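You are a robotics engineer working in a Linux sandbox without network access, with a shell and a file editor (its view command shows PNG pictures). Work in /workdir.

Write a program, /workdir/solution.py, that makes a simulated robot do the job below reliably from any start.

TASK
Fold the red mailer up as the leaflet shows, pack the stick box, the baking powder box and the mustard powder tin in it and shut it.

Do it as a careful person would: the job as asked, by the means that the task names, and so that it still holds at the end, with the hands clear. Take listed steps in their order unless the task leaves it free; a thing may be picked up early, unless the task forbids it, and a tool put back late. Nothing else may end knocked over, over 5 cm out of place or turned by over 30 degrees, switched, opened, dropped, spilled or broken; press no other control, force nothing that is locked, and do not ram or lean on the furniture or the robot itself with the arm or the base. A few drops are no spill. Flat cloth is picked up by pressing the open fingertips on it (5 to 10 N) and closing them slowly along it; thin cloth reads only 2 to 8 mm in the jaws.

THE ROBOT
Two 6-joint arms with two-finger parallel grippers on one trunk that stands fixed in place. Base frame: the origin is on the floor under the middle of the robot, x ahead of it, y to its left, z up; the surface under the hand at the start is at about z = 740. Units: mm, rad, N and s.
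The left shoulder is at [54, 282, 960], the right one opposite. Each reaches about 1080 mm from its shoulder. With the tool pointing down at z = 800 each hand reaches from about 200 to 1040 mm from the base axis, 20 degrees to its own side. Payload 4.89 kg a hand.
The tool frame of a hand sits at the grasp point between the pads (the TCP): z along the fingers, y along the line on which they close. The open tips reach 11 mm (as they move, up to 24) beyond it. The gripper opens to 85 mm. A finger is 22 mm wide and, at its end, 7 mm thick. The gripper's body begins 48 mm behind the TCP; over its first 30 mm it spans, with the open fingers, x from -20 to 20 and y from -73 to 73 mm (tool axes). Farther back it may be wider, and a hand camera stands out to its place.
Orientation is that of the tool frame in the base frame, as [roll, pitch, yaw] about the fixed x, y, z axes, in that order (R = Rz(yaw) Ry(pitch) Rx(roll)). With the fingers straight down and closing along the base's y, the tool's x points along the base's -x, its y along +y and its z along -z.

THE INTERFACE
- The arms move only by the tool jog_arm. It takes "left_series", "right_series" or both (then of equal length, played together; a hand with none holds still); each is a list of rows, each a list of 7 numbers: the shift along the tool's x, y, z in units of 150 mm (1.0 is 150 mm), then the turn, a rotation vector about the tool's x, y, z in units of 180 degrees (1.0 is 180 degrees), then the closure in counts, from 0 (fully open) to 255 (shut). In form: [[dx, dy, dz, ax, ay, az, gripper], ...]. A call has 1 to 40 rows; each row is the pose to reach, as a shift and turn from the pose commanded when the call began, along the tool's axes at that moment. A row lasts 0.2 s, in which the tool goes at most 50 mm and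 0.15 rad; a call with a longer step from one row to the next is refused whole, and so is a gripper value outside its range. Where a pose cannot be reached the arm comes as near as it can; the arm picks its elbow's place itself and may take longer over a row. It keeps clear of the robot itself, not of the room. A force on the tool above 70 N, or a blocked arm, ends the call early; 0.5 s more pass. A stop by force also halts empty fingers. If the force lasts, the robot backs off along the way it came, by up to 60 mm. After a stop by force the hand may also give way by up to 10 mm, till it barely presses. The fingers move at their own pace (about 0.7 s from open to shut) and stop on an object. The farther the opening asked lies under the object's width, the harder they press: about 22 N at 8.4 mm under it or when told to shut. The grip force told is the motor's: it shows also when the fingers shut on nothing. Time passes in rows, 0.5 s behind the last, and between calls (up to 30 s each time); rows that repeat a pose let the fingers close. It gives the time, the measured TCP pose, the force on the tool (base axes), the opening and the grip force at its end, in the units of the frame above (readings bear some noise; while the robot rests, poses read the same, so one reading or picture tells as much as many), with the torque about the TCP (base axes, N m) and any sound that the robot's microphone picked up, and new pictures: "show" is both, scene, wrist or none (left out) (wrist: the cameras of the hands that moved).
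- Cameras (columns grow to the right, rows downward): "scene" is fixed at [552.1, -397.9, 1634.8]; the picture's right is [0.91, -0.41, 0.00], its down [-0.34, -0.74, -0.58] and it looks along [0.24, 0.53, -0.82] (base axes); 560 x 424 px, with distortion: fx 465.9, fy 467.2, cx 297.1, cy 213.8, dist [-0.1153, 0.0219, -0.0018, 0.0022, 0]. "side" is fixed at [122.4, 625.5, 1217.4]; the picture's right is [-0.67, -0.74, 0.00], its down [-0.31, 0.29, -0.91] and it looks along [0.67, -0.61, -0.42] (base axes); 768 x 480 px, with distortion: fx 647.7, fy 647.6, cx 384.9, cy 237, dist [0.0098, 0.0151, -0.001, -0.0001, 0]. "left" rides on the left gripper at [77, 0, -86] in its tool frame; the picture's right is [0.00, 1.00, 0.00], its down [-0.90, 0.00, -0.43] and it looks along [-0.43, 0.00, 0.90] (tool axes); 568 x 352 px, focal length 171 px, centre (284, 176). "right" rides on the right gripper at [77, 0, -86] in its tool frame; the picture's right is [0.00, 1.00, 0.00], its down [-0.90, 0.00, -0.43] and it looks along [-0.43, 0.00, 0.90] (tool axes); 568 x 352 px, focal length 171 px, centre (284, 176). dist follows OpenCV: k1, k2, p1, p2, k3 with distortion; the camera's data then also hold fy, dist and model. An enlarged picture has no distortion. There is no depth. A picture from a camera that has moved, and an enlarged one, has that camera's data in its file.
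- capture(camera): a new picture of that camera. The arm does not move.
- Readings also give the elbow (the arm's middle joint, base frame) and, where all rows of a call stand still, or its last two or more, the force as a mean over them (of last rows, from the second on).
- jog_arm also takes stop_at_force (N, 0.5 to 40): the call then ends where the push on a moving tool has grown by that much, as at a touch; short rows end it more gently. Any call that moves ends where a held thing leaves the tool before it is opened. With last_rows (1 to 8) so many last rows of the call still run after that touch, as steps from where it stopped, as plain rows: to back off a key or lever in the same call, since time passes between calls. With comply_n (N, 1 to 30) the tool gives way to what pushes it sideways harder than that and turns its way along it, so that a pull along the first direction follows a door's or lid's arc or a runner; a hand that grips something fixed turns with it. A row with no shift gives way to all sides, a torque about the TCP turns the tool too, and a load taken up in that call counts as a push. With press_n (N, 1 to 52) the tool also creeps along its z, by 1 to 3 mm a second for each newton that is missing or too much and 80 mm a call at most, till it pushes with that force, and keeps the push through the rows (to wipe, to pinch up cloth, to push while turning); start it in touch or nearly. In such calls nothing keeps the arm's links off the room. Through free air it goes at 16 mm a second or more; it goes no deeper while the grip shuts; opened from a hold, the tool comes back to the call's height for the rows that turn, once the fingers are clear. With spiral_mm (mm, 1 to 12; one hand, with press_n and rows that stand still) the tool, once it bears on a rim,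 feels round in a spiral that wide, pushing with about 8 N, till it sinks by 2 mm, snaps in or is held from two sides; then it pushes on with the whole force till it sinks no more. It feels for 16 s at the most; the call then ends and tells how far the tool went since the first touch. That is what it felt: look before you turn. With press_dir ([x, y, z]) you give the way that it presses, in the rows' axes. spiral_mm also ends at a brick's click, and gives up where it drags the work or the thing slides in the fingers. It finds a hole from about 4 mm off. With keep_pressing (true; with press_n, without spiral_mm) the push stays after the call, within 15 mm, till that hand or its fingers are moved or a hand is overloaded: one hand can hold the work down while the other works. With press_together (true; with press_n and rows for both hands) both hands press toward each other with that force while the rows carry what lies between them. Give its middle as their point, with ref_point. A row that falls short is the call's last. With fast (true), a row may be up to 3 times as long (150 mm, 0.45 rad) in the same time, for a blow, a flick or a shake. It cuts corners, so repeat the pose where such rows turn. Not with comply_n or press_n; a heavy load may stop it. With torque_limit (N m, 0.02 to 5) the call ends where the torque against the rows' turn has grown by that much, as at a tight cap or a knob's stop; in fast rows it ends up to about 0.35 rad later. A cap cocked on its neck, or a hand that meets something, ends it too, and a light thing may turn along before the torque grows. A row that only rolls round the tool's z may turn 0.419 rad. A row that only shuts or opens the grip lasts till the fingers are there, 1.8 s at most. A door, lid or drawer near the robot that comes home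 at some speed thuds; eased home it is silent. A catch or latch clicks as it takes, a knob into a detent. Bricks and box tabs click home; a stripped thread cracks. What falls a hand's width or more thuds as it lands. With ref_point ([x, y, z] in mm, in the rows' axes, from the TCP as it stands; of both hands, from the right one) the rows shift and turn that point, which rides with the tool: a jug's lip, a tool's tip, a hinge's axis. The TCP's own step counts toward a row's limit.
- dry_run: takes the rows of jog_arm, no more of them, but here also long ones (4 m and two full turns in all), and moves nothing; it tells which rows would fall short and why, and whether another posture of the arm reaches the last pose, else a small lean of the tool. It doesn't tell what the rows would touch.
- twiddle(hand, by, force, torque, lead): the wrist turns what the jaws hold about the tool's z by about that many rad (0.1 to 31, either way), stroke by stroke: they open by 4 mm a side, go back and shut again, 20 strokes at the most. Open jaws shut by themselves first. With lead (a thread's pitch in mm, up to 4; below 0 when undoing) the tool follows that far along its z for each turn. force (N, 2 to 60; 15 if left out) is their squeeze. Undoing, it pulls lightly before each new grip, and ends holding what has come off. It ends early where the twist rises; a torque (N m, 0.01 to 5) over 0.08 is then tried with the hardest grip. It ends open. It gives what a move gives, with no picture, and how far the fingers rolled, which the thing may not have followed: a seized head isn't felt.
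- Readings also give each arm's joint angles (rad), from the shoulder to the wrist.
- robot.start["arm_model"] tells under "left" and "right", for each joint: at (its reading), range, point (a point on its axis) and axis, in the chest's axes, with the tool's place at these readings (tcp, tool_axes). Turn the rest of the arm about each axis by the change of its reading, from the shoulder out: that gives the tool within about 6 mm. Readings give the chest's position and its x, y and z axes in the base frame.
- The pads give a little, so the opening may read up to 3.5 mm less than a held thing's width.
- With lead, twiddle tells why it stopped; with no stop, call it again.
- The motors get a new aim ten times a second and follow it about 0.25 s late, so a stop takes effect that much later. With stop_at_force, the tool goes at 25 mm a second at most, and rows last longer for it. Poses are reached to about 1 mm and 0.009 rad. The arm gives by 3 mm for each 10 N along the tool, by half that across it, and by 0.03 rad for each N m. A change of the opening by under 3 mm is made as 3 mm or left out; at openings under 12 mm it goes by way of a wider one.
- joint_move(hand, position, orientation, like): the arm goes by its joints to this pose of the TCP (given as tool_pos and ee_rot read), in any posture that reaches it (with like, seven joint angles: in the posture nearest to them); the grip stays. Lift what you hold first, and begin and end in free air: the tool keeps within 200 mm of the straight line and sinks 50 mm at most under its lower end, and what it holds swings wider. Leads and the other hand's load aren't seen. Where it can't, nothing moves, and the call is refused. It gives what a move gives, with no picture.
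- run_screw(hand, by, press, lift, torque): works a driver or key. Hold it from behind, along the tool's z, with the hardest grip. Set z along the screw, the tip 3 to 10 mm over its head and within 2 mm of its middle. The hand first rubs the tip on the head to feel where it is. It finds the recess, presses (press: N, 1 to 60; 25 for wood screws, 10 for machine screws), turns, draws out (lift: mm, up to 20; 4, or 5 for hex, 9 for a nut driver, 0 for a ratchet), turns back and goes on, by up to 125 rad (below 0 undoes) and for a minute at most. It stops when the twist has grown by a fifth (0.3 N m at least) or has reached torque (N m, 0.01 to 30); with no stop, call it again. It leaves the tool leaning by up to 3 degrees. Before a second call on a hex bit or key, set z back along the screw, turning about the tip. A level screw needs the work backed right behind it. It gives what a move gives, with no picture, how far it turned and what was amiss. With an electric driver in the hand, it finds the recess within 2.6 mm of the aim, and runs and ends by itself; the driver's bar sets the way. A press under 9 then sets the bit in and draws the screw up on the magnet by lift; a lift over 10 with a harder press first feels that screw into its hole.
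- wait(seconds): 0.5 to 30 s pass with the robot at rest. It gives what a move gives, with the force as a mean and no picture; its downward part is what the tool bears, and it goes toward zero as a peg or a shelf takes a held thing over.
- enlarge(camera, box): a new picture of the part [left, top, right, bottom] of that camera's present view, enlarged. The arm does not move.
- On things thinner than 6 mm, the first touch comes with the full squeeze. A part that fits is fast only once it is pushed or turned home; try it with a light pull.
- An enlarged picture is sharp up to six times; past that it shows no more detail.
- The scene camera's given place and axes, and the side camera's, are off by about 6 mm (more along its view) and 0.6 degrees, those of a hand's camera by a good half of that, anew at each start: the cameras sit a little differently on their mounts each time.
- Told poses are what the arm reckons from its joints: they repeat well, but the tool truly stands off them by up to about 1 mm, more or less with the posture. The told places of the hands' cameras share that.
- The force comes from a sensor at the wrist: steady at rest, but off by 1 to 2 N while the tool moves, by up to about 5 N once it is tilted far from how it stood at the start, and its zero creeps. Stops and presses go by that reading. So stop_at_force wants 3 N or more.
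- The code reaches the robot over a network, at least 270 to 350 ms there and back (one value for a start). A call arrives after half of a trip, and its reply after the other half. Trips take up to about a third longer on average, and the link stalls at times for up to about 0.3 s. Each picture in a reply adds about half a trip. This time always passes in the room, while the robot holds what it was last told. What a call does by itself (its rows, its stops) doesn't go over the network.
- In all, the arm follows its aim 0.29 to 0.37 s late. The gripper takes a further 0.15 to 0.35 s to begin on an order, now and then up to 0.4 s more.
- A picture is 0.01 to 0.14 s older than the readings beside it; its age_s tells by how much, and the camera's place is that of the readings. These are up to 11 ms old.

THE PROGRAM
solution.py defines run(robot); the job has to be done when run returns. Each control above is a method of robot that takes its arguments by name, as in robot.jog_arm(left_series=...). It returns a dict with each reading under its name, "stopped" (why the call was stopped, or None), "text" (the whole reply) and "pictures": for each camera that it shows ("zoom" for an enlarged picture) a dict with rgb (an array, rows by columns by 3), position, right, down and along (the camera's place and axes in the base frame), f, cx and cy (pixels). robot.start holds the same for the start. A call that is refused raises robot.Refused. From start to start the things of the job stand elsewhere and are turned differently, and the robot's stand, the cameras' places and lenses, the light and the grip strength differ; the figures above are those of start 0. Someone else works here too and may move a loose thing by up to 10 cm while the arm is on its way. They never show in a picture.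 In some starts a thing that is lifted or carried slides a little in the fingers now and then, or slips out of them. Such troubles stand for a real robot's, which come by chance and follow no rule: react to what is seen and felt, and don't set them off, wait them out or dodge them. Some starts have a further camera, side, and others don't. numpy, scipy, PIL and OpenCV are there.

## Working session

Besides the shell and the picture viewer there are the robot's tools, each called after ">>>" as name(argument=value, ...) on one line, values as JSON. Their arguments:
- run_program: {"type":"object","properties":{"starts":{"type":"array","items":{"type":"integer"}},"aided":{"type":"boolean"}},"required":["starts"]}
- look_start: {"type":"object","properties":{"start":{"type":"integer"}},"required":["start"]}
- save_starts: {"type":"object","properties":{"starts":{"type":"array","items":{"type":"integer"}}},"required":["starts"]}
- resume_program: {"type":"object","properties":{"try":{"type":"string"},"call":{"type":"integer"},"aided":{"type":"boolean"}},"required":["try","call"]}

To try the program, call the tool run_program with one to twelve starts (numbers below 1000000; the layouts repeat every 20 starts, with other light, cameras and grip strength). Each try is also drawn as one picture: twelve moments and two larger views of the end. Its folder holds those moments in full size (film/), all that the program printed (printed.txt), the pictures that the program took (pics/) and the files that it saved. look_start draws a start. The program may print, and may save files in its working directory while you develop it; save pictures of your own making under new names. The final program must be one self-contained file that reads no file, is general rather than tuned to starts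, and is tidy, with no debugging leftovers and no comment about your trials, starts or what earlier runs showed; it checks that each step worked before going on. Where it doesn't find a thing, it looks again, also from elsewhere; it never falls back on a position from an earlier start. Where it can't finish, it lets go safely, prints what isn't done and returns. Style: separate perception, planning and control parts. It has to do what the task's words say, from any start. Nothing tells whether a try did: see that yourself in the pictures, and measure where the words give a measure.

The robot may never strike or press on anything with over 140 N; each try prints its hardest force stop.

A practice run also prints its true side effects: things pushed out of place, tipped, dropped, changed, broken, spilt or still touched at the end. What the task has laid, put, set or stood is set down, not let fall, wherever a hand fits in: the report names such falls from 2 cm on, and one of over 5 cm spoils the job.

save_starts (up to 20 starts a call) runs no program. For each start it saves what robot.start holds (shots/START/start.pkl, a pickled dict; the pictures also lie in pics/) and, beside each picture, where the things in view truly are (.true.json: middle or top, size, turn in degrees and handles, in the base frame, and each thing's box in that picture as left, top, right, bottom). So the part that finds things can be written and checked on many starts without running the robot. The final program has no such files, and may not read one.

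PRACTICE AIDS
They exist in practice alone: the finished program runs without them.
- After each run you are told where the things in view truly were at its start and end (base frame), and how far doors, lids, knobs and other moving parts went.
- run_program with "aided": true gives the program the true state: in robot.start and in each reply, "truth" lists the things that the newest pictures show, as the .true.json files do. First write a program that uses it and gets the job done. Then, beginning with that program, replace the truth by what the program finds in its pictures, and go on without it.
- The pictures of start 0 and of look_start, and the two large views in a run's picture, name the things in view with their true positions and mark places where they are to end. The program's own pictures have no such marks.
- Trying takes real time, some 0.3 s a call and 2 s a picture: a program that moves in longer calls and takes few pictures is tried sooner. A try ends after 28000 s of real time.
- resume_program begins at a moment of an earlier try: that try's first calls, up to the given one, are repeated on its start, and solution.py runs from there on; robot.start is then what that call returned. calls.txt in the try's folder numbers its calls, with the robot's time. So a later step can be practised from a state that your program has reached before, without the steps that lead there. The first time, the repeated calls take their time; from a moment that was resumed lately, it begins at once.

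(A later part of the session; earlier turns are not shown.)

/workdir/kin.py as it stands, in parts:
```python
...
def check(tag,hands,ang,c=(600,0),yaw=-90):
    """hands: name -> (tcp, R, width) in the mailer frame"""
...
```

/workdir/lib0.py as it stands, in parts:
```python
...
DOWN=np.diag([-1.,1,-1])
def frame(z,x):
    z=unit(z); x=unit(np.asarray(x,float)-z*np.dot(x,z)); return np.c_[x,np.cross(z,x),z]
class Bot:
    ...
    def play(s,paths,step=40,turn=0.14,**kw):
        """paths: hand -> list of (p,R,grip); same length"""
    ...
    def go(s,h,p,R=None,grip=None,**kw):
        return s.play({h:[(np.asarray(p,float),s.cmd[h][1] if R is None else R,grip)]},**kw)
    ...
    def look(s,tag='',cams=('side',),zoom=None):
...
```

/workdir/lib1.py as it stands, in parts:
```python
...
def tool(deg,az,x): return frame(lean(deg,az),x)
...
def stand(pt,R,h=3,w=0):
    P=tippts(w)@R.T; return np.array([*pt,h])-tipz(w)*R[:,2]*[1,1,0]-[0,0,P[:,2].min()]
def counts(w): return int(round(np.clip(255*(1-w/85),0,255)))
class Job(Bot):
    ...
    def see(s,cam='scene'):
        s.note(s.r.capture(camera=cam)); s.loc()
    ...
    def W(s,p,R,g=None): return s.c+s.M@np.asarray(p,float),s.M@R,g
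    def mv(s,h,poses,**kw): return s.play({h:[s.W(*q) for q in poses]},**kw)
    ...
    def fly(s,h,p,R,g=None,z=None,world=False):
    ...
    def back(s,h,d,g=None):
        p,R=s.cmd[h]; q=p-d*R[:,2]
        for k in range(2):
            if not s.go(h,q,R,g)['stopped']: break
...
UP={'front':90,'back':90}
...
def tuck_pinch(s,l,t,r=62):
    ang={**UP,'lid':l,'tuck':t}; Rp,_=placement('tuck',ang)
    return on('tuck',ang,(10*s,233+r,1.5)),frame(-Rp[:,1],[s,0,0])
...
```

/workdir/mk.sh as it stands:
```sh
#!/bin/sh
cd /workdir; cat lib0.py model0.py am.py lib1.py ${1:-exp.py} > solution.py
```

View /workdir/start0/pics/000_scene.png

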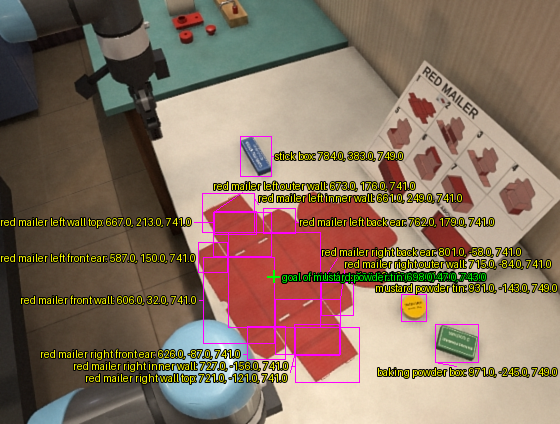

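```bash
cd /workdir; cat kin.py; cat d1.py; cat lay.py; cat view.py; cat rect.py; for r in 020 022 024 025 036 037 040; do echo "=== $r"; sed -n '/^def run(robot)/,$p' runs/$r*/solution.py; done
```

```text
exec(open('/workdir/lib0.py').read()); exec(open('/workdir/model0.py').read()); exec(open('/workdir/lib1.py').read())
import pickle
AM=pickle.load(open('/workdir/shots/0/start.pkl','rb'))['arm_model']
class Arm2:
    def __init__(s,m):
        k=[0,1,3,4,5,6]; s.q0=np.array(m['at'])[k]; s.lim=np.array(m['range'])[k]; s.P=np.array(m['point'])[k]+[0,0,960]; s.A=np.array([unit(m['axis'][i]) for i in k])
        s.p=np.array(m['tcp'])+[0,0,960]; s.R=np.array(m['tool_axes']).T; s.q=s.q0.copy()
    def fk(s,q):
        R=np.eye(3); t=np.zeros(3); P=[];A=[]
        for i in range(6):
            P.append(R@s.P[i]+t); A.append(R@s.A[i]); r=rot(s.A[i]*(q[i]-s.q0[i])); t=R@(s.P[i]-r@s.P[i])+t; R=R@r
        return R@s.p+t,R@s.R,np.array(P),np.array(A)
    def ik(s,p,R,q=None):
        q=(s.q if q is None else q).copy()
        for it in range(80):
            pp,RR,P,A=s.fk(q); e=np.r_[p-pp,300*rvec(R@RR.T)]
            if np.linalg.norm(e)<.05: break
            J=np.r_[np.cross(A,pp-P).T,300*A.T]; d=np.linalg.solve(J.T@J+100*np.eye(6),J.T@e); d*=min(1,.3/np.abs(d).max())
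            q=np.clip(q+d,s.lim[:,0],s.lim[:,1])
        return q,np.linalg.norm(e)
    def balls(s,q):
        p,R,P,A=s.fk(q); out=[]
        def seg(a,b,r):
            for t in np.linspace(0,1,max(2,int(np.linalg.norm(b-a)/25))): out.append([*(a+(b-a)*t),r])
        u=unit(P[1]-P[0])
        seg(P[1],P[2]+u*135,58); seg(P[2]+u*135,P[2],58); seg(P[2],P[3],45); seg(P[3]-u*15,P[4],42); seg(P[4]-A[4]*12,P[5],42); seg(P[5]-R[:,2]*12,p-R[:,2]*110,41)
        return np.array(out)
def hullpts(V,d=4):
    from scipy.spatial import ConvexHull
    V=np.array(V,float); H=ConvexHull(V); o=[]
    for a,b,c in V[H.simplices]:
        n=int(max(np.linalg.norm(b-a),np.linalg.norm(c-a),np.linalg.norm(c-b))/d)+1
        i,j=np.mgrid[:n+1,:n+1].reshape(2,-1); m=i+j<=n; o.append(a+np.outer(i[m]/n,b-a)+np.outer(j[m]/n,c-a))
    o=np.concatenate(o); return o[np.unique(np.round(o/d*1.3),axis=0,return_index=True)[1]]
import functools
@functools.lru_cache(None)
def gpts(w):
    t=tipz(w); h=w/2; ex=lambda L:[(sx*x,y,z) for x,y,z in L for sx in (1,-1)]
    ky=63+10*w/85; kz=-64+8*w/85
    f=np.r_[hullpts(ex([(11,h,t),(11,h+4.5,t),(11,h+7,t-6),(11,h+13,t-37),(11,h,t-37)]),3),
      hullpts(ex([(13,h+2,t-37),(13,h+13,t-37),(14,h+32,t-51),(14,ky,kz),(14,ky-6,kz-14),(14,30,-85),(19,20,-60),(19,h+3,t-48)]))]
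    a=np.linspace(0,2*np.pi,16,endpoint=False); cyl=lambda r,z:[(r*np.cos(k),r*np.sin(k),z) for k in a]
    body=hullpts(cyl(37.5,-76)+cyl(40,-150)+ex([(20,25,-48),(20,-25,-48)]),6)
    cam=hullpts([(x,y,z) for x,z in ((55,-95),(98,-75),(108,-97),(65,-120),(35,-140),(35,-125)) for y in (-23,23)],6)
    box=hullpts([(x,y,z) for x in (-35,-62) for y in (-20,20) for z in (-135,-170)],8)
    return np.r_[f,f*[1,-1,1],body,cam,box]
def polydist(poly,q):
    a=poly; b=np.roll(poly,-1,0); d=b-a; t=np.clip(((q[:,None]-a)*d).sum(-1)/(d*d).sum(-1),0,1)
    dist=np.linalg.norm(q[:,None]-a-t[...,None]*d,axis=-1).min(1); cr=d[:,0]*(q[:,None,1]-a[:,1])-d[:,1]*(q[:,None,0]-a[:,0])
    return np.where((cr>=0).all(1)|(cr<=0).all(1),0,dist)
def card_clear(P,ang):
    o={}
    for n,(_,_,_,poly) in PANELS.items():
        R,t=placement(n,ang); q=(P-t)@R; m=np.abs(q[:,2]-1.5)<30
        if m.any():
            d=np.hypot(polydist(poly,q[m,:2]),q[m,2]-1.5)-1.5; i=d.argmin()
            if d[i]<12: o[n]=(d[i],np.flatnonzero(m)[i])
    return o
ARM={h:Arm2(AM[h]) for h in AM}
def check(tag,hands,ang,c=(600,0),yaw=-90):
    """hands: name -> (tcp, R, width) in the mailer frame"""
    from scipy.spatial import cKDTree
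    M=Rz(np.radians(yaw)); c=np.array([*c,740.]); s=tag.ljust(14); G={};B={}
    for h,(p,R,w) in hands.items():
        g=gpts(w); P=g@R.T+p; G[h]=P; q,e=Arm(AM[h]).ik(c+M@p,M@R)
        ARM[h].q=q; b=ARM[h].balls(q); b[:,:3]=(b[:,:3]-c)@M; B[h]=b
        s+=f' | {h[0]} '+(f'IKERR {e:.0f} ' if e>.5 else '')+f'q={str(np.round(q[2:],1))} tab {P[g[:,2]<-20,2].min():.0f}/{(b[:,2]-b[:,3]).min():.0f} '+' '.join(f'{n}:{d:.0f}@{g[i,2]:.0f}' for n,(d,i) in card_clear(P,ang).items())
    if len(hands)==2:
        l,r=B['left'],B['right']; d=(np.linalg.norm(l[:,None,:3]-r[:,:3],axis=-1)-l[:,None,3]-r[:,3]).min()
        T={h:cKDTree(G[h]) for h in G}
        s+=f" | gg {T['left'].query(G['right'])[0].min():.0f} ga {min((T['left'].query(r[:,:3])[0]-r[:,3]).min(),(T['right'].query(l[:,:3])[0]-l[:,3]).min()):.0f} aa {d:.0f}"
    print(s)
exec(open('kin.py').read())
R=frame(lean(25,-90),[0,-1,0]); H=(stand((-95,-18),R,46,10),R,10)
for l,t,rb in ((-16,41,50),(0,52,52),(12,68,50),(14,85,48),(14,100,46),(14,114,44)):
    p,R,g=close_pose(1,l,t,rb); check(f'{l} {t} w{(255-g)//3}',{'right':(p,R,(255-g)//3),'left':H},{**UP,'wingL':91,'wingR':91,'lid':l,'tuck':t},c=(612,0))
import json,glob,numpy as np
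def layout(s):
    T={}
    for f in glob.glob(f'/workdir/shots/{s}/pics/*.true.json'):
        for t in json.load(open(f))['things']: T[t['name']]=t
    return T
if __name__=='__main__':
  for s in range(20):
    T=layout(s); m=T['red mailer']; a=np.radians(m['yaw']); R=np.array([[np.cos(a),np.sin(a)],[-np.sin(a),np.cos(a)]])
    print(s,[int(v) for v in m['centre'][:2]],int(m['yaw']),*[f"{n[:5]}{[int(v) for v in T[n]['centre'][:2]]}{int(T[n]['yaw'])}~{[int(v) for v in R@(np.array(T[n]['centre'][:2])-m['centre'][:2])]}".replace(' ','') for n in ('stick box','baking powder box','mustard powder tin') if n in T],'leaf',T.get('mailer leaflet',{}).get('centre','')[:2],len(glob.glob(f'shots/{s}/pics/*.png')))
import sys,glob
from PIL import Image
def mont(fs,out,cols=2,w=768,h=480):
    rows=(len(fs)+cols-1)//cols
    W=Image.new('RGB',(w*cols,h*rows))
    for j,f in enumerate(fs):
        i=Image.open(f); s=min(w/i.width,h/i.height); i=i.resize((int(i.width*s),int(i.height*s)),Image.LANCZOS)
        W.paste(i,((j%cols)*w,(j//cols)*h))
    W.save(out)
if __name__=='__main__':
    fs=sorted(glob.glob(sys.argv[1])); cols=int(sys.argv[2]); w=int(sys.argv[3])
    if len(sys.argv)>4: fs=eval('fs['+sys.argv[4]+']') if ':' in sys.argv[4] else [fs[int(k)] for k in sys.argv[4].split(',')]
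    print(len(fs),[f.split('/')[-1] for f in fs]); i=Image.open(fs[0]); mont(fs,'/tmp/v.png',cols,w,int(w*i.height/i.width))
import json,sys,glob,numpy as np,cv2
def proj(J,P):
    d=P-np.array(J['position']); z=d@J['along']; x=d@J['right']/z; y=d@J['down']/z
    if 'dist' in J:
        k1,k2,p1,p2,k3=J['dist']; r=x*x+y*y; k=1+k1*r+k2*r*r+k3*r**3
        x,y=x*k+2*p1*x*y+p2*(r+2*x*x),y*k+p1*(r+2*y*y)+2*p2*x*y
    return J['cx']+J['f']*x,J['cy']+J.get('fy',J['f'])*y
def rect(f,c,yaw,xr,yr,s,z=743):
    J=json.load(open(f[:-4]+'.json')); im=cv2.imread(f)
    X,Y=np.meshgrid(np.arange(xr[0],xr[1],1/s),np.arange(yr[1],yr[0],-1/s)); a=np.radians(yaw)
    P=np.stack([c[0]+X*np.cos(a)-Y*np.sin(a),c[1]+X*np.sin(a)+Y*np.cos(a),X*0+z],-1)
    u,v=proj(J,P); return cv2.remap(im,u.astype('f4'),v.astype('f4'),cv2.INTER_CUBIC)
=== 020
def run(robot):
    b=Job(robot)
    b.play({'left':[([400,480,1050],DOWN)],'right':[([400,-480,1050],DOWN)]}); b.see(); b.p('start')
    b.hold('left',(10,15),tool(35,160,[0,-1,0]),bias=(0,6)); b.p('hold','left')
    R,off=b.pry('right',(30,-123),(0,1),22,26)
    ed=lambda t,d:(on('front',{'front':t},(30,-123,0))-[0,0,d]-off,R)
    b.mv('right',[ed(t,d) for t,d in ((30,1),(40,3),(50,6))],step=6); b.p('50')
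    b.mv('right',[ed(t,d) for t,d in ((60,8),(70,10),(80,13))],step=10); b.p('80'); b.sync('right')
    b.mv('right',[(against('front',{'front':t},(30,-56.5-52),R),R) for t in (100,110,120)]); b.p('120')
    b.mv('right',[(np.array([30,-58,50])-off,R),(np.array([30,-110,50])-off,R),(np.array([30,-110,110])-off,R)]); b.p('rel'); b.sync('right')
    R=frame([0,0,-1],[-1,0,0])
    b.fly('right',(30,-74,110),R,0); b.mv('right',[((30,-74,52),R,0),((30,-62,56),R,counts(50)),((30,-56.5,62),R,counts(10))]); b.p('near')
    b.mv('right',[((30,-56.5,62),R,255)]); b.p('pinch'); print(b.last['right_gripper_width'])
    b.unhold('left'); b.fly('left',[400,480,1050],DOWN,world=True); b.p('free')
    b.c=np.array([600,0,740.]); b.M=Rz(-np.pi/2)
    b.mv('right',[((30,-56.5,62),R)],step=10,turn=.04); b.p('moved')
    b.mv('right',[((30,-62,56),R,counts(50)),((30,-74,52),R,0),((30,-74,52),R,0),((30,-74,120),R,0)]); b.p('open')
    b.fly('right',[400,-480,1050],DOWN,world=True); b.see(); b.p('end')
=== 022
def run(robot):
    b=Job(robot); b.p('start')
    b.hold('left',(30,190),tool(35,180,[0,-1,0]),n=40); b.p('hold','left')
    R,off=b.pry('right',(149,189),(-1,0),14,22)
    ed=lambda t,d:(on('wingR',{'wingR':t},(149,189,0))-[0,0,d]-off,R)
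    b.mv('right',[ed(t,d) for t,d in ((30,1),(40,3),(50,6),(60,8),(70,10),(80,13))],step=6); b.p('80'); b.sync('right')
    b.mv('right',[(against('wingR',{'wingR':t},(87+48,189),R),R) for t in (95,105)]); b.p('105')
    b.mv('right',[(np.array([100,189,48])-off,R),(np.array([140,189,48])-off,R)]); b.p('rel'); b.sync('right')
    b.unhold('left'); b.p('unhold'); b.hold('left',(-30,-10),tool(35,180,[0,-1,0]),n=30,z=100); b.p('hold','left'); b.see()
    def grab(th,r=25,w=0):
        Rp,t=placement('wingR',{'back':th,'wingR':55}); R=Rp@frame([-1,0,0],[0,-1,0]); return Rp@[87+r,189,1.5]+t-tipz(w)*R[:,2],R
    b.fly('right',*grab(0,85,40),counts(40),z=110); b.mv('right',[grab(0,27,40)]); b.p('astride')
    b.mv('right',[(*grab(0),255)]); b.p('pinch'); print(b.last['right_gripper_width'])
    Z=(b.W((100,150,40),R)[0],220); t0=0
    for t in (20,45,70):
        b.mv('right',[grab(x) for x in np.linspace(t0,t,6)],step=10); t0=t; b.p(f'{t}')
    b.look('',zoom=Z); b.see()
    b.mv('right',[grab(x) for x in np.linspace(70,35,6)],step=20); b.p('back')
    b.mv('right',[(*grab(35),counts(40))]*3+[grab(35,85,40)]); b.p('off')
    b.unhold('left'); b.p('unhold'); b.hold('left',(-200,0),tool(25,180,[0,-1,0]),n=30,z=110); b.p('hold','left'); b.see()
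    K=np.array([(12,60,0,70),(20,60,5,70),(45,60,22,70),(70,58,32,70),(90,55,38,70),(115,45,35,70),(135,35,25,60),(175,30,20,60)],float)
    def pose(t):
        l,az,X=[np.interp(t,K[:,0],K[:,i]) for i in (1,2,3)]; R=tool(l,az,[-1,0,0])
        return against('lid',{'back':t},(X,190),R),R
    p,R=pose(20)
    b.fly('right',p+[110,0,20],R,255); b.mv('right',[(p+[90,0,0],R),(p,R)],step=25); b.p('under'); t0=20
    for t in (45,70,100,130,150,162):
        b.mv('right',[pose(x) for x in np.linspace(t0,t,6)],step=20); t0=t; b.p(f'{t}')
    b.look('',zoom=Z); b.see()
    b.mv('right',[pose(x) for x in np.linspace(162,70,12)],step=25); b.p('back')
    b.back('right',120); b.look('',zoom=Z); b.see(); b.p('end')
=== 024
def run(robot):
    b=Job(robot); b.p('start')
    p,R=lid_pose(20)
    b.fly('right',p+[110,0,20],R,255); b.mv('right',[(p+[90,0,0],R),(p,R)],step=25); t0=20
    for t in (100,130,148,158):
        b.mv('right',[lid_pose(x) for x in np.linspace(t0,t,int(t-t0)//8+2)],step=15); t0=t; b.p(f'{t}')
    b.mv('right',[lid_pose(x) for x in np.linspace(158,65,12)],step=25); b.p('back')
    b.back('right',130)
    p,R=front_pose(38); b.fly('right',p+[0,-40,30],R,z=290); b.mv('right',[(p+[0,-25,5],R),(p,R)],step=15); t0=38; b.p('under')
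    for t in (90,130,140,150):
        b.mv('right',[front_pose(x) for x in np.linspace(t0,t,int(t-t0)//8+2)],step=8); t0=t; b.p(f'{t}')
    b.mv('right',[front_pose(x) for x in np.linspace(150,65,10)],step=15); b.back('right',70); b.p('back'); b.see()
    for fb in 'fb':
        p,R=ear_pose(1,fb,-25); b.fly('right',p+[90,0,50],R,z=290 if fb=='f' else 0); b.mv('right',[(p+[45,0,5],R),(p,R)],step=20); t0=-25
        for t in (20,60,100,135,162):
            b.mv('right',[ear_pose(1,fb,x) for x in np.linspace(t0,t,6)],step=8); t0=t; b.p(f'{fb} {t}')
        b.mv('right',[ear_pose(1,fb,x) for x in np.linspace(162,70,9)],step=15); b.back('right',130); b.p('back')
    both(b,'end')
=== 025
def run(robot):
    b=Job(robot); b.p('start')
    b.unhold('left'); b.hold('right',(200,0),tool(25,0,[0,-1,0]),n=30,z=110); b.p('hold')
    ears(b,-1,'left')
    b.unhold('right'); b.fly('right',[450,-400,1000],DOWN,world=True); b.see(); b.p('ears')
    b.hold('left',*midhold(1),n=40,z=200,up=120); b.p('hold','left')
    s=1;k='R';h='right'
    R,off=b.pry(h,(238*s,-10),(-s,0),10,22)
    A=lambda T:{'top'+k:T/2,'inner'+k:T/2}
    ed=lambda t,d:(on('inner'+k,A(t),(238*s,-10,0))-[0,0,d]-off,R)
    b.mv(h,[ed(t,d) for t,d in ((30,1),(40,3),(50,6))],step=6); b.p('50')
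    b.mv(h,[ed(t,d) for t,d in ((60,8),(70,10),(80,13))],step=6); b.p('80'); b.sync(h)
    for T in (100,130,160):
        b.mv(h,[(against('inner'+k,A(t),(222*s,-20),R),R) for t in (T-15,T)],step=8); b.p(f'{T}')
    b.mv(h,[(against('inner'+k,A(t),(222*s,-20),R),R) for t in (140,120,100)]+[(np.array([215*s,-20,55])-off,R)],step=15); b.p('rel'); b.sync(h)
    b.look('',zoom=(b.W((150,0,40),R)[0],150)); both(b,'end')
=== 036
def run(robot):
    b=Job(robot); b.p('start'); b.grip['right']=counts(50); b.grip['left']=counts(24)
    b.go('left',b.cmd['left'][0]+[0,0,60],step=15); b.sync('left'); b.back('left',60); b.see()
    R=frame(lean(30,-90),[0,-1,0]); b.mv('right',[(stand((95,-5),R,35,10),R)]); b.play({'right':[(*b.cmd['right'],255)]*2}); b.see(); b.p('held')
    side(b,-1,'left')
    b.look('',zoom=(b.W((0,0,40),DOWN)[0],200),cams=('scene',))
=== 037
def run(robot):
    b=Job(robot); b.p('start'); b.grip['left']=counts(16)
    b.back('left',70,counts(30)); wing(b,-1,'left'); b.see(); wall_hold(b,'left',-1)
    b.play({'right':[(*b.cmd['right'],counts(30))]*2}); b.back('right',60); b.see(); wing(b,1,'right'); b.see()
    h='right'; p,R=tuck_pinch(1,0,0,r=115); b.fly(h,p,R,counts(50),z=290); b.mv(h,[tuck_pinch(1,0,0)]); b.play({h:[(*b.cmd[h],255)]*2}); b.p('pinch'); print(b.last[h+'_gripper_width'])
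    for a,c in ((0,.3),(.3,.6),(.6,1)):
        b.mv(h,[tuck_pinch(1,-45*x,88*x) for x in np.linspace(a,c,5)[1:]],step=12); b.p(f'{c}')
    b.mv(h,[tuck_pinch(1,-45*x,88*x) for x in (.8,.6,.5)],step=12); b.play({h:[(*b.cmd[h],counts(50))]*2}); b.back(h,60); b.see(); b.p('rel')
    b.look('',zoom=(b.W((0,0,80),DOWN)[0],200),cams=('scene',))
=== 040
def run(robot):
    b=Job(robot); b.p('start'); b.grip['right']=counts(50); b.grip['left']=255; h='right'
    P=np.array(((-16,41,50),(0,52,52),(12,68,50),(14,85,48),(14,100,46),(14,114,44),(30,114,40),(45,114,38),(55,114,36),(66,114,34)),float)
    p,R,g=close_pose(1,*P[0]); b.fly(h,p+[0,15,25],R,g,z=0); b.mv(h,[(p+[0,15,0],R),(p,R)])
    for i,(A,B) in enumerate(zip(P,P[1:])):
        b.mv(h,[close_pose(1,*(A+(B-A)*x)) for x in np.linspace(0,1,6)[1:]],step=10); b.note(b.r.capture(camera='scene')); b.p(f'{B}')
        if i==4: b.play({'left':[(*b.cmd['left'],counts(24))]*2}); b.back('left',80); b.go('left',b.cmd['left'][0]+[0,100,0]); b.p('free')
    b.look('',zoom=(b.W((0,0,80),DOWN)[0],200),cams=('scene',))
```

```bash
cd /workdir; python3 lay.py; python3 - <<'E'
import json
T=json.load(open('shots/0/pics/000_scene.true.json')) if False else None
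import glob
f=sorted(glob.glob('shots/0/pics/*.true.json')); print(f)
for t in json.load(open([x for x in f if 'scene' in x][0]))['things']: print(t)
E
ls runs/037*; tail -5 runs/037*/calls.txt
```

```text
0 [694, 46] -81 stick[784,383]92~[-318,141] bakin[971,-245]135~[330,228] musta[931,-143]-16~[223,204] leaf  4
1 [507, 129] -93 stick[669,334]-110~[-213,151] bakin[622,-176]2~[298,130] musta[499,-178]60~[306,8] leaf  4
2 [572, 24] 70 stick[536,350]67~[294,145] bakin[435,-341]-1~[-389,3] musta[566,-306]-156~[-312,-107] leaf [942.0, 55.0] 4
3 [589, -41] -79 stick[727,240]179~[-249,189] bakin[676,-363]-67~[332,23] musta[510,-275]58~[214,-122] leaf  4
4 [660, -72] -61 stick[758,355]21~[-325,292] bakin[555,-313]175~[159,-208] musta[784,-423]146~[367,-61] leaf  4
5 [576, -152] 107 stick[625,332]-156~[448,-188] bakin[642,-497]-150~[-349,37] musta[491,-420]-18~[-231,159] leaf  4
6 [731, -13] -85 stick[867,317]-90~[-316,164] bakin[777,-339]-18~[328,17] musta[624,-388]-51~[364,-139] leaf  4
7 [715, -52] -65 stick[711,428]-174~[-436,199] bakin[820,-403]-70~[362,-53] musta[622,-276]-176~[163,-178] leaf  4
8 [647, -104] -55 stick[589,214]1~[-293,134] bakin[758,-394]-166~[301,-75] musta[709,-494]-107~[355,-172] leaf  4
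9 [562, -135] -78 stick[509,247]169~[-384,27] bakin[665,-482]-24~[360,28] musta[757,-362]171~[262,143] leaf  4
10 [683, -107] -67 stick[745,204]34~[-262,178] bakin[738,-502]108~[385,-103] musta[885,-354]-176~[306,89] leaf  4
11 [641, -108] 22 stick[614,343]-33~[143,428] bakin[683,-405]-168~[-72,-291] musta[684,-307]41~[-34,-200] leaf  4
12 [656, 76] -56 stick[678,383]174~[-242,189] bakin[615,-249]87~[246,-215] musta[546,-409]-151~[340,-362] leaf  4
13 [641, 133] -107 stick[873,434]-10~[-355,133] bakin[778,-130]-101~[211,207] musta[647,-250]103~[364,117] leaf  4
14 [797, -51] 106 stick[818,357]171~[386,-132] bakin[817,-434]171~[-373,86] musta[697,-380]0~[-288,186] leaf  4
15 [640, 49] -150 stick[516,310]-1~[-23,-288] bakin[680,-304]22~[141,325] musta[498,-374]-41~[334,295] leaf  4
16 [536, 28] -26 stick[472,356]-137~[-201,266] bakin[531,-299]120~[138,-296] musta[674,-203]-157~[225,-147] leaf  4
17 [648, 9] -127 stick[555,238]11~[-126,-212] bakin[686,-300]20~[223,216] musta[723,-454]4~[324,338] leaf  4
18 [585, -131] -66 stick[708,265]134~[-311,273] bakin[799,-275]-85~[218,136] musta[551,-361]-28~[196,-124] leaf  4
19 [694, -46] -107 stick[621,217]-93~[-230,-146] bakin[783,-430]-148~[341,197] musta[821,-322]-178~[226,202] leaf  4
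['shots/0/pics/000_left.true.json', 'shots/0/pics/000_right.true.json', 'shots/0/pics/000_scene.true.json', 'shots/0/pics/000_side.true.json']
{'name': 'red mailer', 'centre': [694.0, 46.0, 741.0], 'size': [196.0, 113.0, 3.0], 'yaw': -81.0, 'tilt': 0, 'foot_top_z': [740.0, 743.0], 'box': [228, 232, 320, 327]}
{'name': 'stick box', 'centre': [784.0, 383.0, 749.0], 'size': [120.0, 36.0, 18.0], 'yaw': 92.0, 'tilt': 0, 'foot_top_z': [740.0, 758.0], 'box': [240, 136, 271, 176]}
{'name': 'red mailer inside', 'top': [698.0, 47.0, 743.0], 'size': [152.0, 86.0], 'yaw': -81.0}
{'name': 'baking powder box', 'centre': [971.0, -245.0, 749.0], 'size': [75.0, 48.0, 18.0], 'yaw': 135.0, 'tilt': 0, 'foot_top_z': [740.0, 758.0], 'box': [435, 324, 478, 362]}
{'name': 'mustard powder tin', 'centre': [931.0, -143.0, 749.0], 'size': [51.0, 51.0, 18.0], 'yaw': -16.0, 'tilt': 0, 'foot_top_z': [740.0, 758.0], 'box': [401, 294, 426, 321]}
{'name': 'red mailer right front ear', 'centre': [626.0, -87.0, 741.0], 'handles': [[633.0, -105.0, 741.0]], 'moves': 'turns', 'axis': [-0.99, -0.16, 0.0], 'pivot': [620.0, -62.0, 741.0], 'now': -0.0, 'shut_open': [90.0, 0.0], 'box': [247, 326, 285, 359]}
{'name': 'red mailer right inner wall', 'centre': [727.0, -156.0, 741.0], 'handles': [[731.0, -181.0, 741.0]], 'moves': 'turns', 'axis': [-0.99, -0.16, 0.0], 'pivot': [722.0, -124.0, 741.0], 'now': 0.0, 'shut_open': [90.0, 0.0], 'box': [295, 327, 359, 382]}
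{'name': 'red mailer left inner wall', 'centre': [661.0, 249.0, 741.0], 'handles': [[657.0, 274.0, 741.0]], 'moves': 'turns', 'axis': [0.99, 0.16, 0.0], 'pivot': [666.0, 216.0, 741.0], 'now': 0.0, 'shut_open': [90.0, 0.0], 'box': [202, 193, 254, 232]}
{'name': 'red mailer right wall top', 'centre': [721.0, -121.0, 741.0], 'moves': 'turns', 'axis': [-0.99, -0.16, 0.0], 'pivot': [721.0, -117.0, 741.0], 'now': 0.0, 'shut_open': [90.0, 0.0], 'box': [294, 324, 339, 355]}
{'name': 'red mailer left front ear', 'centre': [587.0, 150.0, 741.0], 'handles': [[588.0, 170.0, 741.0]], 'moves': 'turns', 'axis': [0.99, 0.16, 0.0], 'pivot': [589.0, 125.0, 741.0], 'now': -0.0, 'shut_open': [90.0, 0.0], 'box': [198, 242, 227, 272]}
{'name': 'red mailer left wall top', 'centre': [667.0, 213.0, 741.0], 'moves': 'turns', 'axis': [0.99, 0.16, 0.0], 'pivot': [668.0, 209.0, 741.0], 'now': 0.0, 'shut_open': [90.0, 0.0], 'box': [214, 211, 256, 234]}
{'name': 'red mailer left outer wall', 'centre': [673.0, 176.0, 741.0], 'moves': 'turns', 'axis': [0.99, 0.16, 0.0], 'pivot': [678.0, 143.0, 741.0], 'now': -0.0, 'shut_open': [90.0, 0.0], 'box': [213, 212, 271, 256]}
{'name': 'red mailer right outer wall', 'centre': [715.0, -84.0, 741.0], 'moves': 'turns', 'axis': [-0.99, -0.16, 0.0], 'pivot': [710.0, -51.0, 741.0], 'now': -0.0, 'shut_open': [90.0, 0.0], 'box': [275, 299, 340, 354]}
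{'name': 'red mailer left back ear', 'centre': [762.0, 179.0, 741.0], 'handles': [[755.0, 197.0, 741.0]], 'moves': 'turns', 'axis': [0.99, 0.16, 0.0], 'pivot': [768.0, 154.0, 741.0], 'now': 0.0, 'shut_open': [90.0, 0.0], 'box': [263, 208, 295, 233]}
{'name': 'red mailer front wall', 'centre': [606.0, 32.0, 741.0], 'moves': 'turns', 'axis': [-0.16, 0.99, 0.0], 'pivot': [638.0, 37.0, 741.0], 'now': 0.0, 'shut_open': [90.0, 0.0], 'box': [203, 257, 274, 343]}
{'name': 'red mailer right back ear', 'centre': [801.0, -58.0, 741.0], 'handles': [[800.0, -78.0, 741.0]], 'moves': 'turns', 'axis': [-0.99, -0.16, 0.0], 'pivot': [799.0, -33.0, 741.0], 'now': 0.0, 'shut_open': [90.0, 0.0], 'box': [321, 282, 353, 315]}
calls.txt
film
film.png
pics
printed.txt
solution.py
291 658.0 s jog_arm
292 659.4 s jog_arm
293 659.7 s capture
294 660.1 s capture
295 660.6 s enlarge
```

```bash
cd /workdir; ls shots/0/pics; python3 view.py 'shots/*/pics/*scene.png' 5 390
```

```text
000_left.json
000_left.png
000_left.true.json
000_right.json
000_right.png
000_right.true.json
000_scene.json
000_scene.png
000_scene.true.json
000_side.json
000_side.png
000_side.true.json
20 ['000_scene.png', '000_scene.png', '000_scene.png', '000_scene.png', '000_scene.png', '000_scene.png', '000_scene.png', '000_scene.png', '000_scene.png', '000_scene.png', '000_scene.png', '000_scene.png', '000_scene.png', '000_scene.png', '000_scene.png', '000_scene.png', '000_scene.png', '000_scene.png', '000_scene.png', '000_scene.png']
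```

View /tmp/v.png

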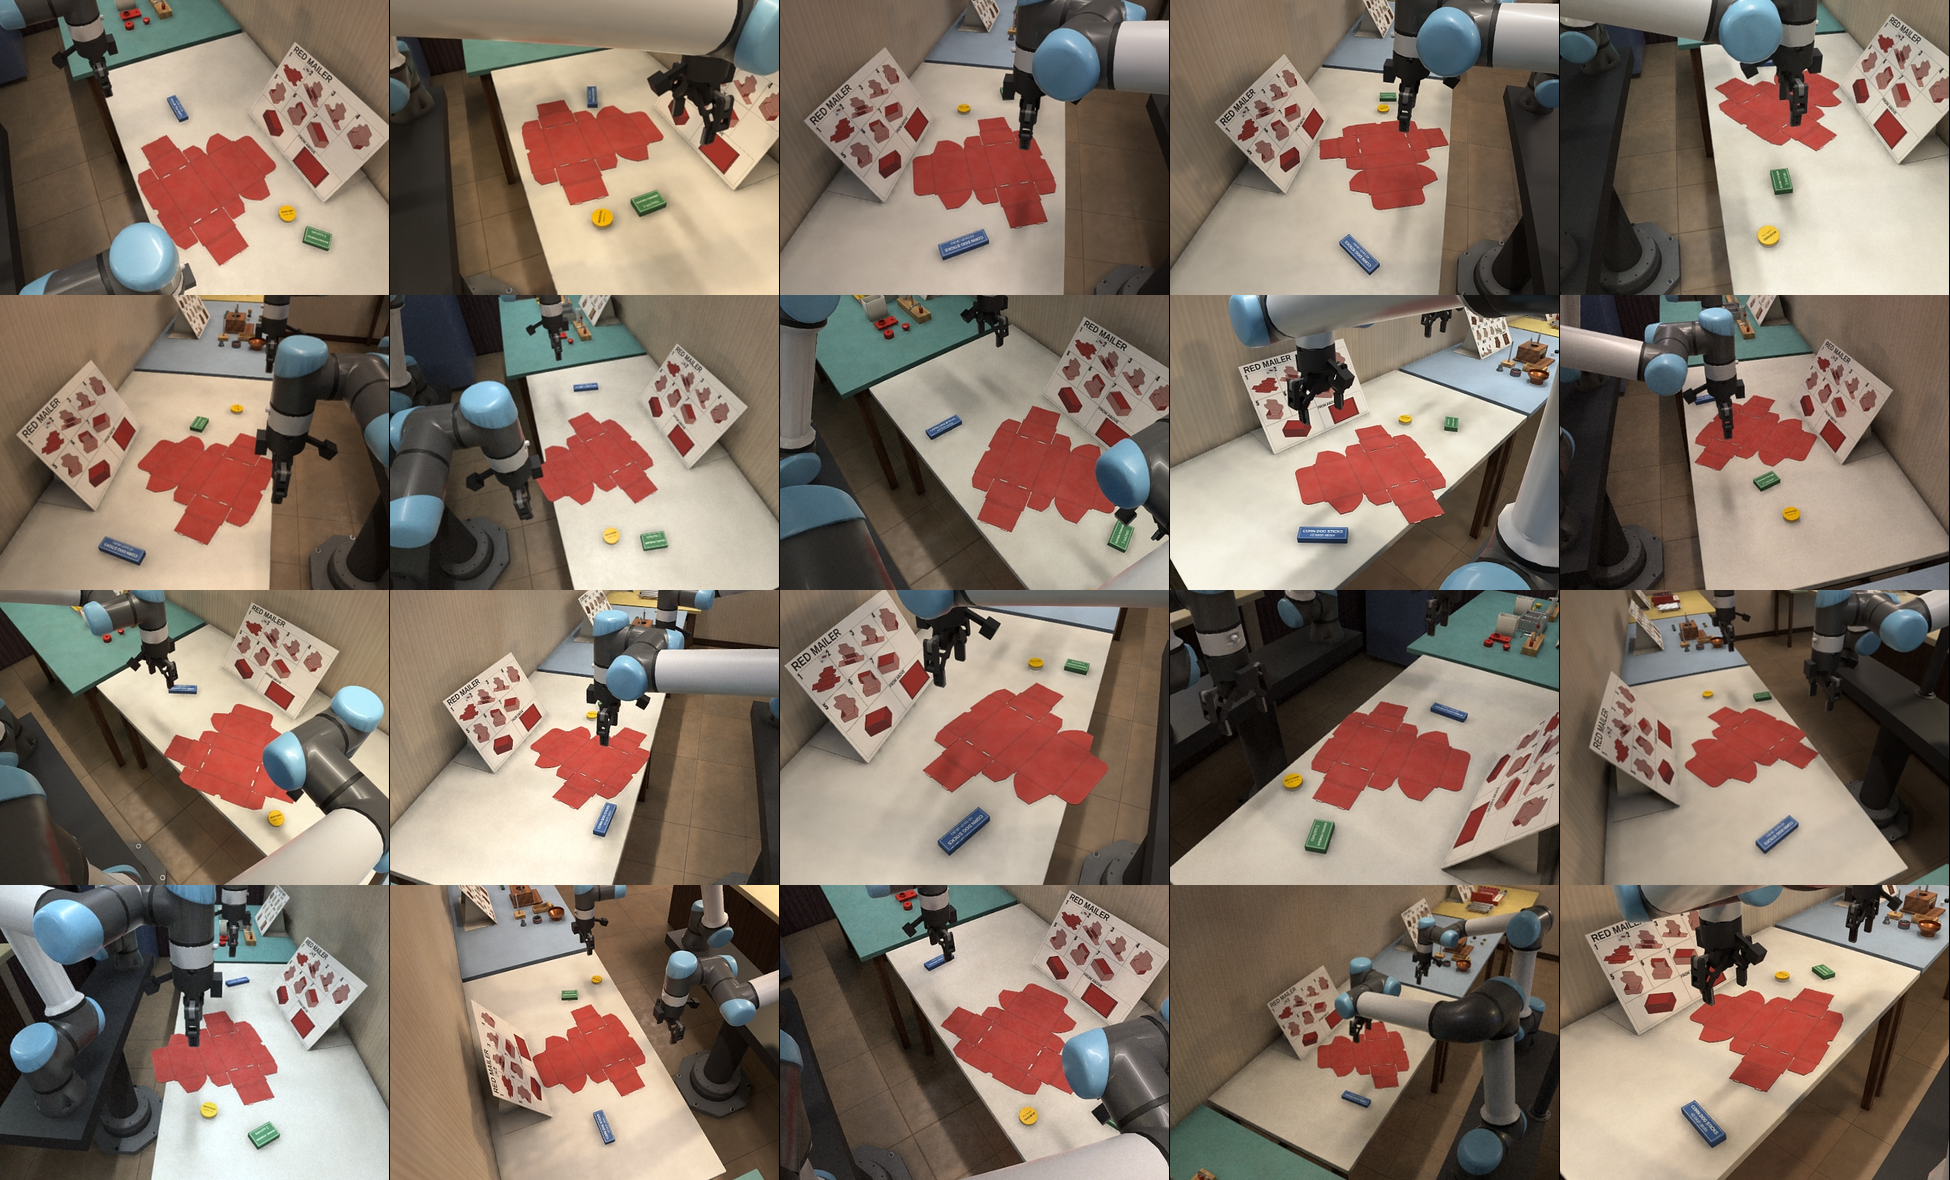

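```bash
cd /workdir; cat > d1.py <<'E'
exec(open('kin.py').read())
for lid in (-16,-26):
  A={**UP,'wingL':91,'wingR':91,'lid':lid,'tuck':41}
  print('lid',lid)
  for ln,X in ((0,0),(0,20),(10,10),(15,0)):
    R=tool(ln,0,[-1,0,0])
    for w in (36,42):
        check(f'stick {ln} {X} {w}',{'left':(stand((X,-1),R,12,w),R,w)},A,c=(612,0))
  R=tool(0,0,[0,-1,0])
  for Y in (-35,4): check(f'push {Y}',{'left':(stand((0,Y),R,8,50),R,50)},A,c=(612,0))
  for X in (0,10,15): check(f'green {X}',{'right':(stand((X,-18),R,12,82),R,82)},A,c=(612,0))
  for X in (-20,-28): check(f'tin {X}',{'right':(stand((X,-18),R,12,58),R,58)},A,c=(612,0))
  R=tool(10,0,[0,-1,0])
  for X in (-30,-38): check(f'tin10 {X}',{'right':(stand((X,-18),R,10,58),R,58)},A,c=(612,0))
E
python3 d1.py
```

```text
lid -16
stick 0 0 36   | l q=[ 1.6  2.3  1.6 -1.1] tab 55/104 base:9@23 front:1@-34 back:3@-36 lid:-1@-52 wingL:-1@-87
stick 0 0 42   | l q=[ 1.6  2.3  1.6 -1.1] tab 54/103 base:9@22 front:-1@-34 back:1@-34 lid:-1@-44 wingL:-1@-87
stick 0 20 36  | l q=[ 1.5  2.3  1.6 -1.1] tab 55/104 base:9@23 front:1@-34 back:3@-36 lid:-1@-52 wingR:4@-135 wingL:-1@-92
stick 0 20 42  | l q=[ 1.5  2.3  1.6 -1.1] tab 54/103 base:9@22 front:-1@-34 back:1@-34 lid:-1@-44 wingR:4@-135 wingL:-1@-92
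stick 10 10 36 | l q=[ 1.4  2.1  1.7 -1. ] tab 54/104 base:9@23 front:1@-37 back:2@-37 lid:-1@-58 wingR:-0@-135 wingL:9@-97
stick 10 10 42 | l q=[ 1.4  2.1  1.7 -1. ] tab 53/103 base:9@22 front:-1@-34 back:0@-37 lid:-1@-64 wingR:-0@-141 wingL:9@-97
stick 15 0 36  | l q=[ 1.4  2.1  1.8 -1. ] tab 53/102 base:9@23 front:-0@-37 back:1@-37 lid:-1@-55 wingR:-1@-141 wingL:11@-97
stick 15 0 42  | l q=[ 1.4  2.1  1.8 -1. ] tab 52/102 base:9@22 front:-1@-34 back:-1@-37 lid:-1@-64 wingR:-0@-141 wingL:11@-97
push -35       | l q=[1.7 2.3 1.6 0.5] tab 49/98 base:5@21 front:1@-29
push 4         | l q=[1.5 2.3 1.6 0.5] tab 49/98 base:5@21 tuck:7@-170
green 0        | r q=[1.6 2.3 1.6 0.5] tab 46/93 base:9@12
green 10       | r q=[1.6 2.3 1.6 0.5] tab 46/93 base:9@12 fearR:11@-39 topR:7@-45 innerR:7@-39
green 15       | r q=[1.6 2.3 1.6 0.4] tab 46/93 base:9@12 fearR:6@-39 outerR:9@-39 topR:2@-45 innerR:2@-39
tin -20        | r q=[1.6 2.3 1.6 0.5] tab 52/100 base:9@19 fearL:11@-37 topL:7@-40 innerL:7@-40
tin -28        | r q=[1.5 2.3 1.6 0.5] tab 52/100 base:9@19 fearL:4@-36 outerL:6@-40 topL:-1@-37 innerL:-1@-37
tin10 -30      | r q=[1.6 2.4 1.4 0.5] tab 47/102 base:7@19 topL:12@-32 innerL:12@-32
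tin10 -38      | r q=[1.6 2.4 1.4 0.5] tab 47/102 base:7@19 fearL:11@-30 outerL:11@-32 topL:6@-28 innerL:6@-28
lid -26
stick 0 0 36   | l q=[ 1.6  2.3  1.6 -1.1] tab 55/104 base:9@23 front:1@-34 back:3@-36 lid:2@-61 wingL:-1@-100
stick 0 0 42   | l q=[ 1.6  2.3  1.6 -1.1] tab 54/103 base:9@22 front:-1@-34 back:1@-34 lid:0@-36 wingL:-1@-100
stick 0 20 36  | l q=[ 1.5  2.3  1.6 -1.1] tab 55/104 base:9@23 front:1@-34 back:3@-36 lid:2@-61 wingL:-0@-90
stick 0 20 42  | l q=[ 1.5  2.3  1.6 -1.1] tab 54/103 base:9@22 front:-1@-34 back:1@-34 lid:0@-36 wingL:-0@-90
stick 10 10 36 | l q=[ 1.4  2.1  1.7 -1. ] tab 54/104 base:9@23 front:1@-37 back:2@-37 lid:1@-61 wingR:11@-135 wingL:10@-97
stick 10 10 42 | l q=[ 1.4  2.1  1.7 -1. ] tab 53/103 base:9@22 front:-1@-34 back:0@-37 lid:-0@-37 wingR:10@-135 wingL:10@-97
stick 15 0 36  | l q=[ 1.4  2.1  1.8 -1. ] tab 53/102 base:9@23 front:-0@-37 back:1@-37 lid:0@-61 wingR:9@-135
stick 15 0 42  | l q=[ 1.4  2.1  1.8 -1. ] tab 52/102 base:9@22 front:-1@-34 back:-1@-37 lid:-1@-60 wingR:8@-135
push -35       | l q=[1.7 2.3 1.6 0.5] tab 49/98 base:5@21 front:1@-29
push 4         | l q=[1.5 2.3 1.6 0.5] tab 49/98 base:5@21
green 0        | r q=[1.6 2.3 1.6 0.5] tab 46/93 base:9@12
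green 10       | r q=[1.6 2.3 1.6 0.5] tab 46/93 base:9@12 fearR:11@-39 topR:7@-45 innerR:7@-39
green 15       | r q=[1.6 2.3 1.6 0.4] tab 46/93 base:9@12 fearR:6@-39 outerR:9@-39 topR:2@-45 innerR:2@-39
tin -20        | r q=[1.6 2.3 1.6 0.5] tab 52/100 base:9@19 fearL:11@-37 topL:7@-40 innerL:7@-40
tin -28        | r q=[1.5 2.3 1.6 0.5] tab 52/100 base:9@19 fearL:4@-36 outerL:6@-40 topL:-1@-37 innerL:-1@-37
tin10 -30      | r q=[1.6 2.4 1.4 0.5] tab 47/102 base:7@19 topL:12@-32 innerL:12@-32
tin10 -38      | r q=[1.6 2.4 1.4 0.5] tab 47/102 base:7@19 fearL:11@-30 outerL:11@-32 topL:6@-28 innerL:6@-28
```

```bash
cd /workdir; cat > exp.py <<'E'
def run(robot):
    b=Job(robot); b.p('start'); b.grip['right']=counts(50); b.grip['left']=255; h='right'
    b.mv(h,[tuck_pinch(1,-16,41,r=110)]); b.mv(h,[tuck_pinch(1,-16,41)]); b.play({h:[(*b.cmd[h],255)]*2}); b.p('pinch')
    b.mv(h,[tuck_pinch(1,-16-56*x,41+47*x) for x in np.linspace(0,1,9)[1:]],step=12); b.p('bent')
    b.mv(h,[tuck_pinch(1,-72+36*x,88-44*x) for x in np.linspace(0,1,5)[1:]],step=12); b.play({h:[(*b.cmd[h],counts(50))]*2}); b.back(h,60); b.see(); b.p('rel')
    b.fly(h,[450,-420,1050],DOWN,world=True,z=290)
    b.play({'left':[(*b.cmd['left'],counts(24))]*2}); b.back('left',80); b.fly('left',[450,420,1050],DOWN,world=True,z=200); b.see()
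    def item(n):
        b.see(); t=b.truth[n]; d=b.M.T@(np.array(t['centre'])-b.c); print(n,d,t['yaw']-np.degrees(np.arctan2(b.M[1,0],b.M[0,0])),t['tilt'],b.c); return t
    def pick(h,n,width,ax,ln=0,op=85):
        t=item(n); a=np.radians(t['yaw']+ax); x=np.array([np.cos(a),np.sin(a),0]); 
        ref=[0,1,0] if ln else [-1,0,0]
        if x@ref<0: x=-x
        if 'tin' in n: x=np.array([-1.,0,0])
        R=frame([0,0,-1]+x*np.tan(np.radians(ln)),x); p=stand(t['centre'][:2],R,748,width)
        b.fly(h,p+[0,0,50],R,counts(op),z=200,world=True); b.go(h,p,step=15); b.play({h:[(*b.cmd[h],255)]*2}); print('w',b.last[h+'_gripper_width']); b.go(h,p+[0,0,130]); print('w',b.last[h+'_gripper_width'])
    def put(h,R,pt,width,z=12):
        p=stand(pt,R,z,width); b.fly(h,p+[0,0,90],R,255); b.p('over',h)
        for dz in (15,8,4,0): b.mv(h,[(p+[0,0,dz],R)]*2,step=15); b.p(f'dz {dz}',h)
        b.play({h:[(*b.cmd[h],counts(width+5))]*2}); b.p('open',h); print(b.last[h+'_gripper_width']); b.mv(h,[(p+[0,0,90],R)],step=15)
    h='left'; pick(h,'stick box',36,0,12); put(h,tool(12,0,[-1,0,0]),(5,-1),36)
    R=tool(8,90,[0,-1,0]); b.fly(h,stand((5,-35),R,100,50),R,counts(50)); b.mv(h,[(stand((5,-35),R,9,50),R)],step=15); b.p('down',h)
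    b.mv(h,[(stand((5,4),R,9,50),R)],step=8); b.p('pushed',h); b.mv(h,[(stand((5,0),R,9,50),R),(stand((5,-10),R,110,50),R)]); b.fly(h,[450,420,1050],DOWN,world=True,z=200); item('stick box')
    h='right'; R=tool(0,0,[0,-1,0]); pick(h,'baking powder box',75,90); put(h,R,(5,-19),75)
    R=tool(0,0,[0,-1,0]); b.fly(h,stand((-47,-19),R,100,0),R,255); b.mv(h,[(stand((-47,-19),R,9,0),R)],step=15); b.p('down',h)
    b.mv(h,[(stand((-1,-19),R,9,0),R)],step=8); b.p('pushed',h); b.mv(h,[(stand((-5,-19),R,9,0),R),(stand((-5,-19),R,110,0),R)]); b.fly(h,[450,-420,1050],DOWN,world=True,z=200); item('baking powder box')
    pick(h,'mustard powder tin',51,90); put(h,tool(8,0,[0,-1,0]),(-35,-19),51); b.fly(h,[450,-420,1050],DOWN,world=True,z=200); item('mustard powder tin'); item('baking powder box'); item('stick box'); b.p('end')
    b.look('',zoom=(b.W((0,0,40),DOWN)[0],150),cams=('scene',))
E
./mk.sh
```

```text
(no output)
```

>>> resume_program(try="037", call=294, aided=true)

```text
refused: try: one of 031_start3, 032_start3, 033_start3, 034_start3, 035_start3, 036_start3, 037_start3, 038_start3, 039_start3, 040_start3, 041_start3, 042_start3
```

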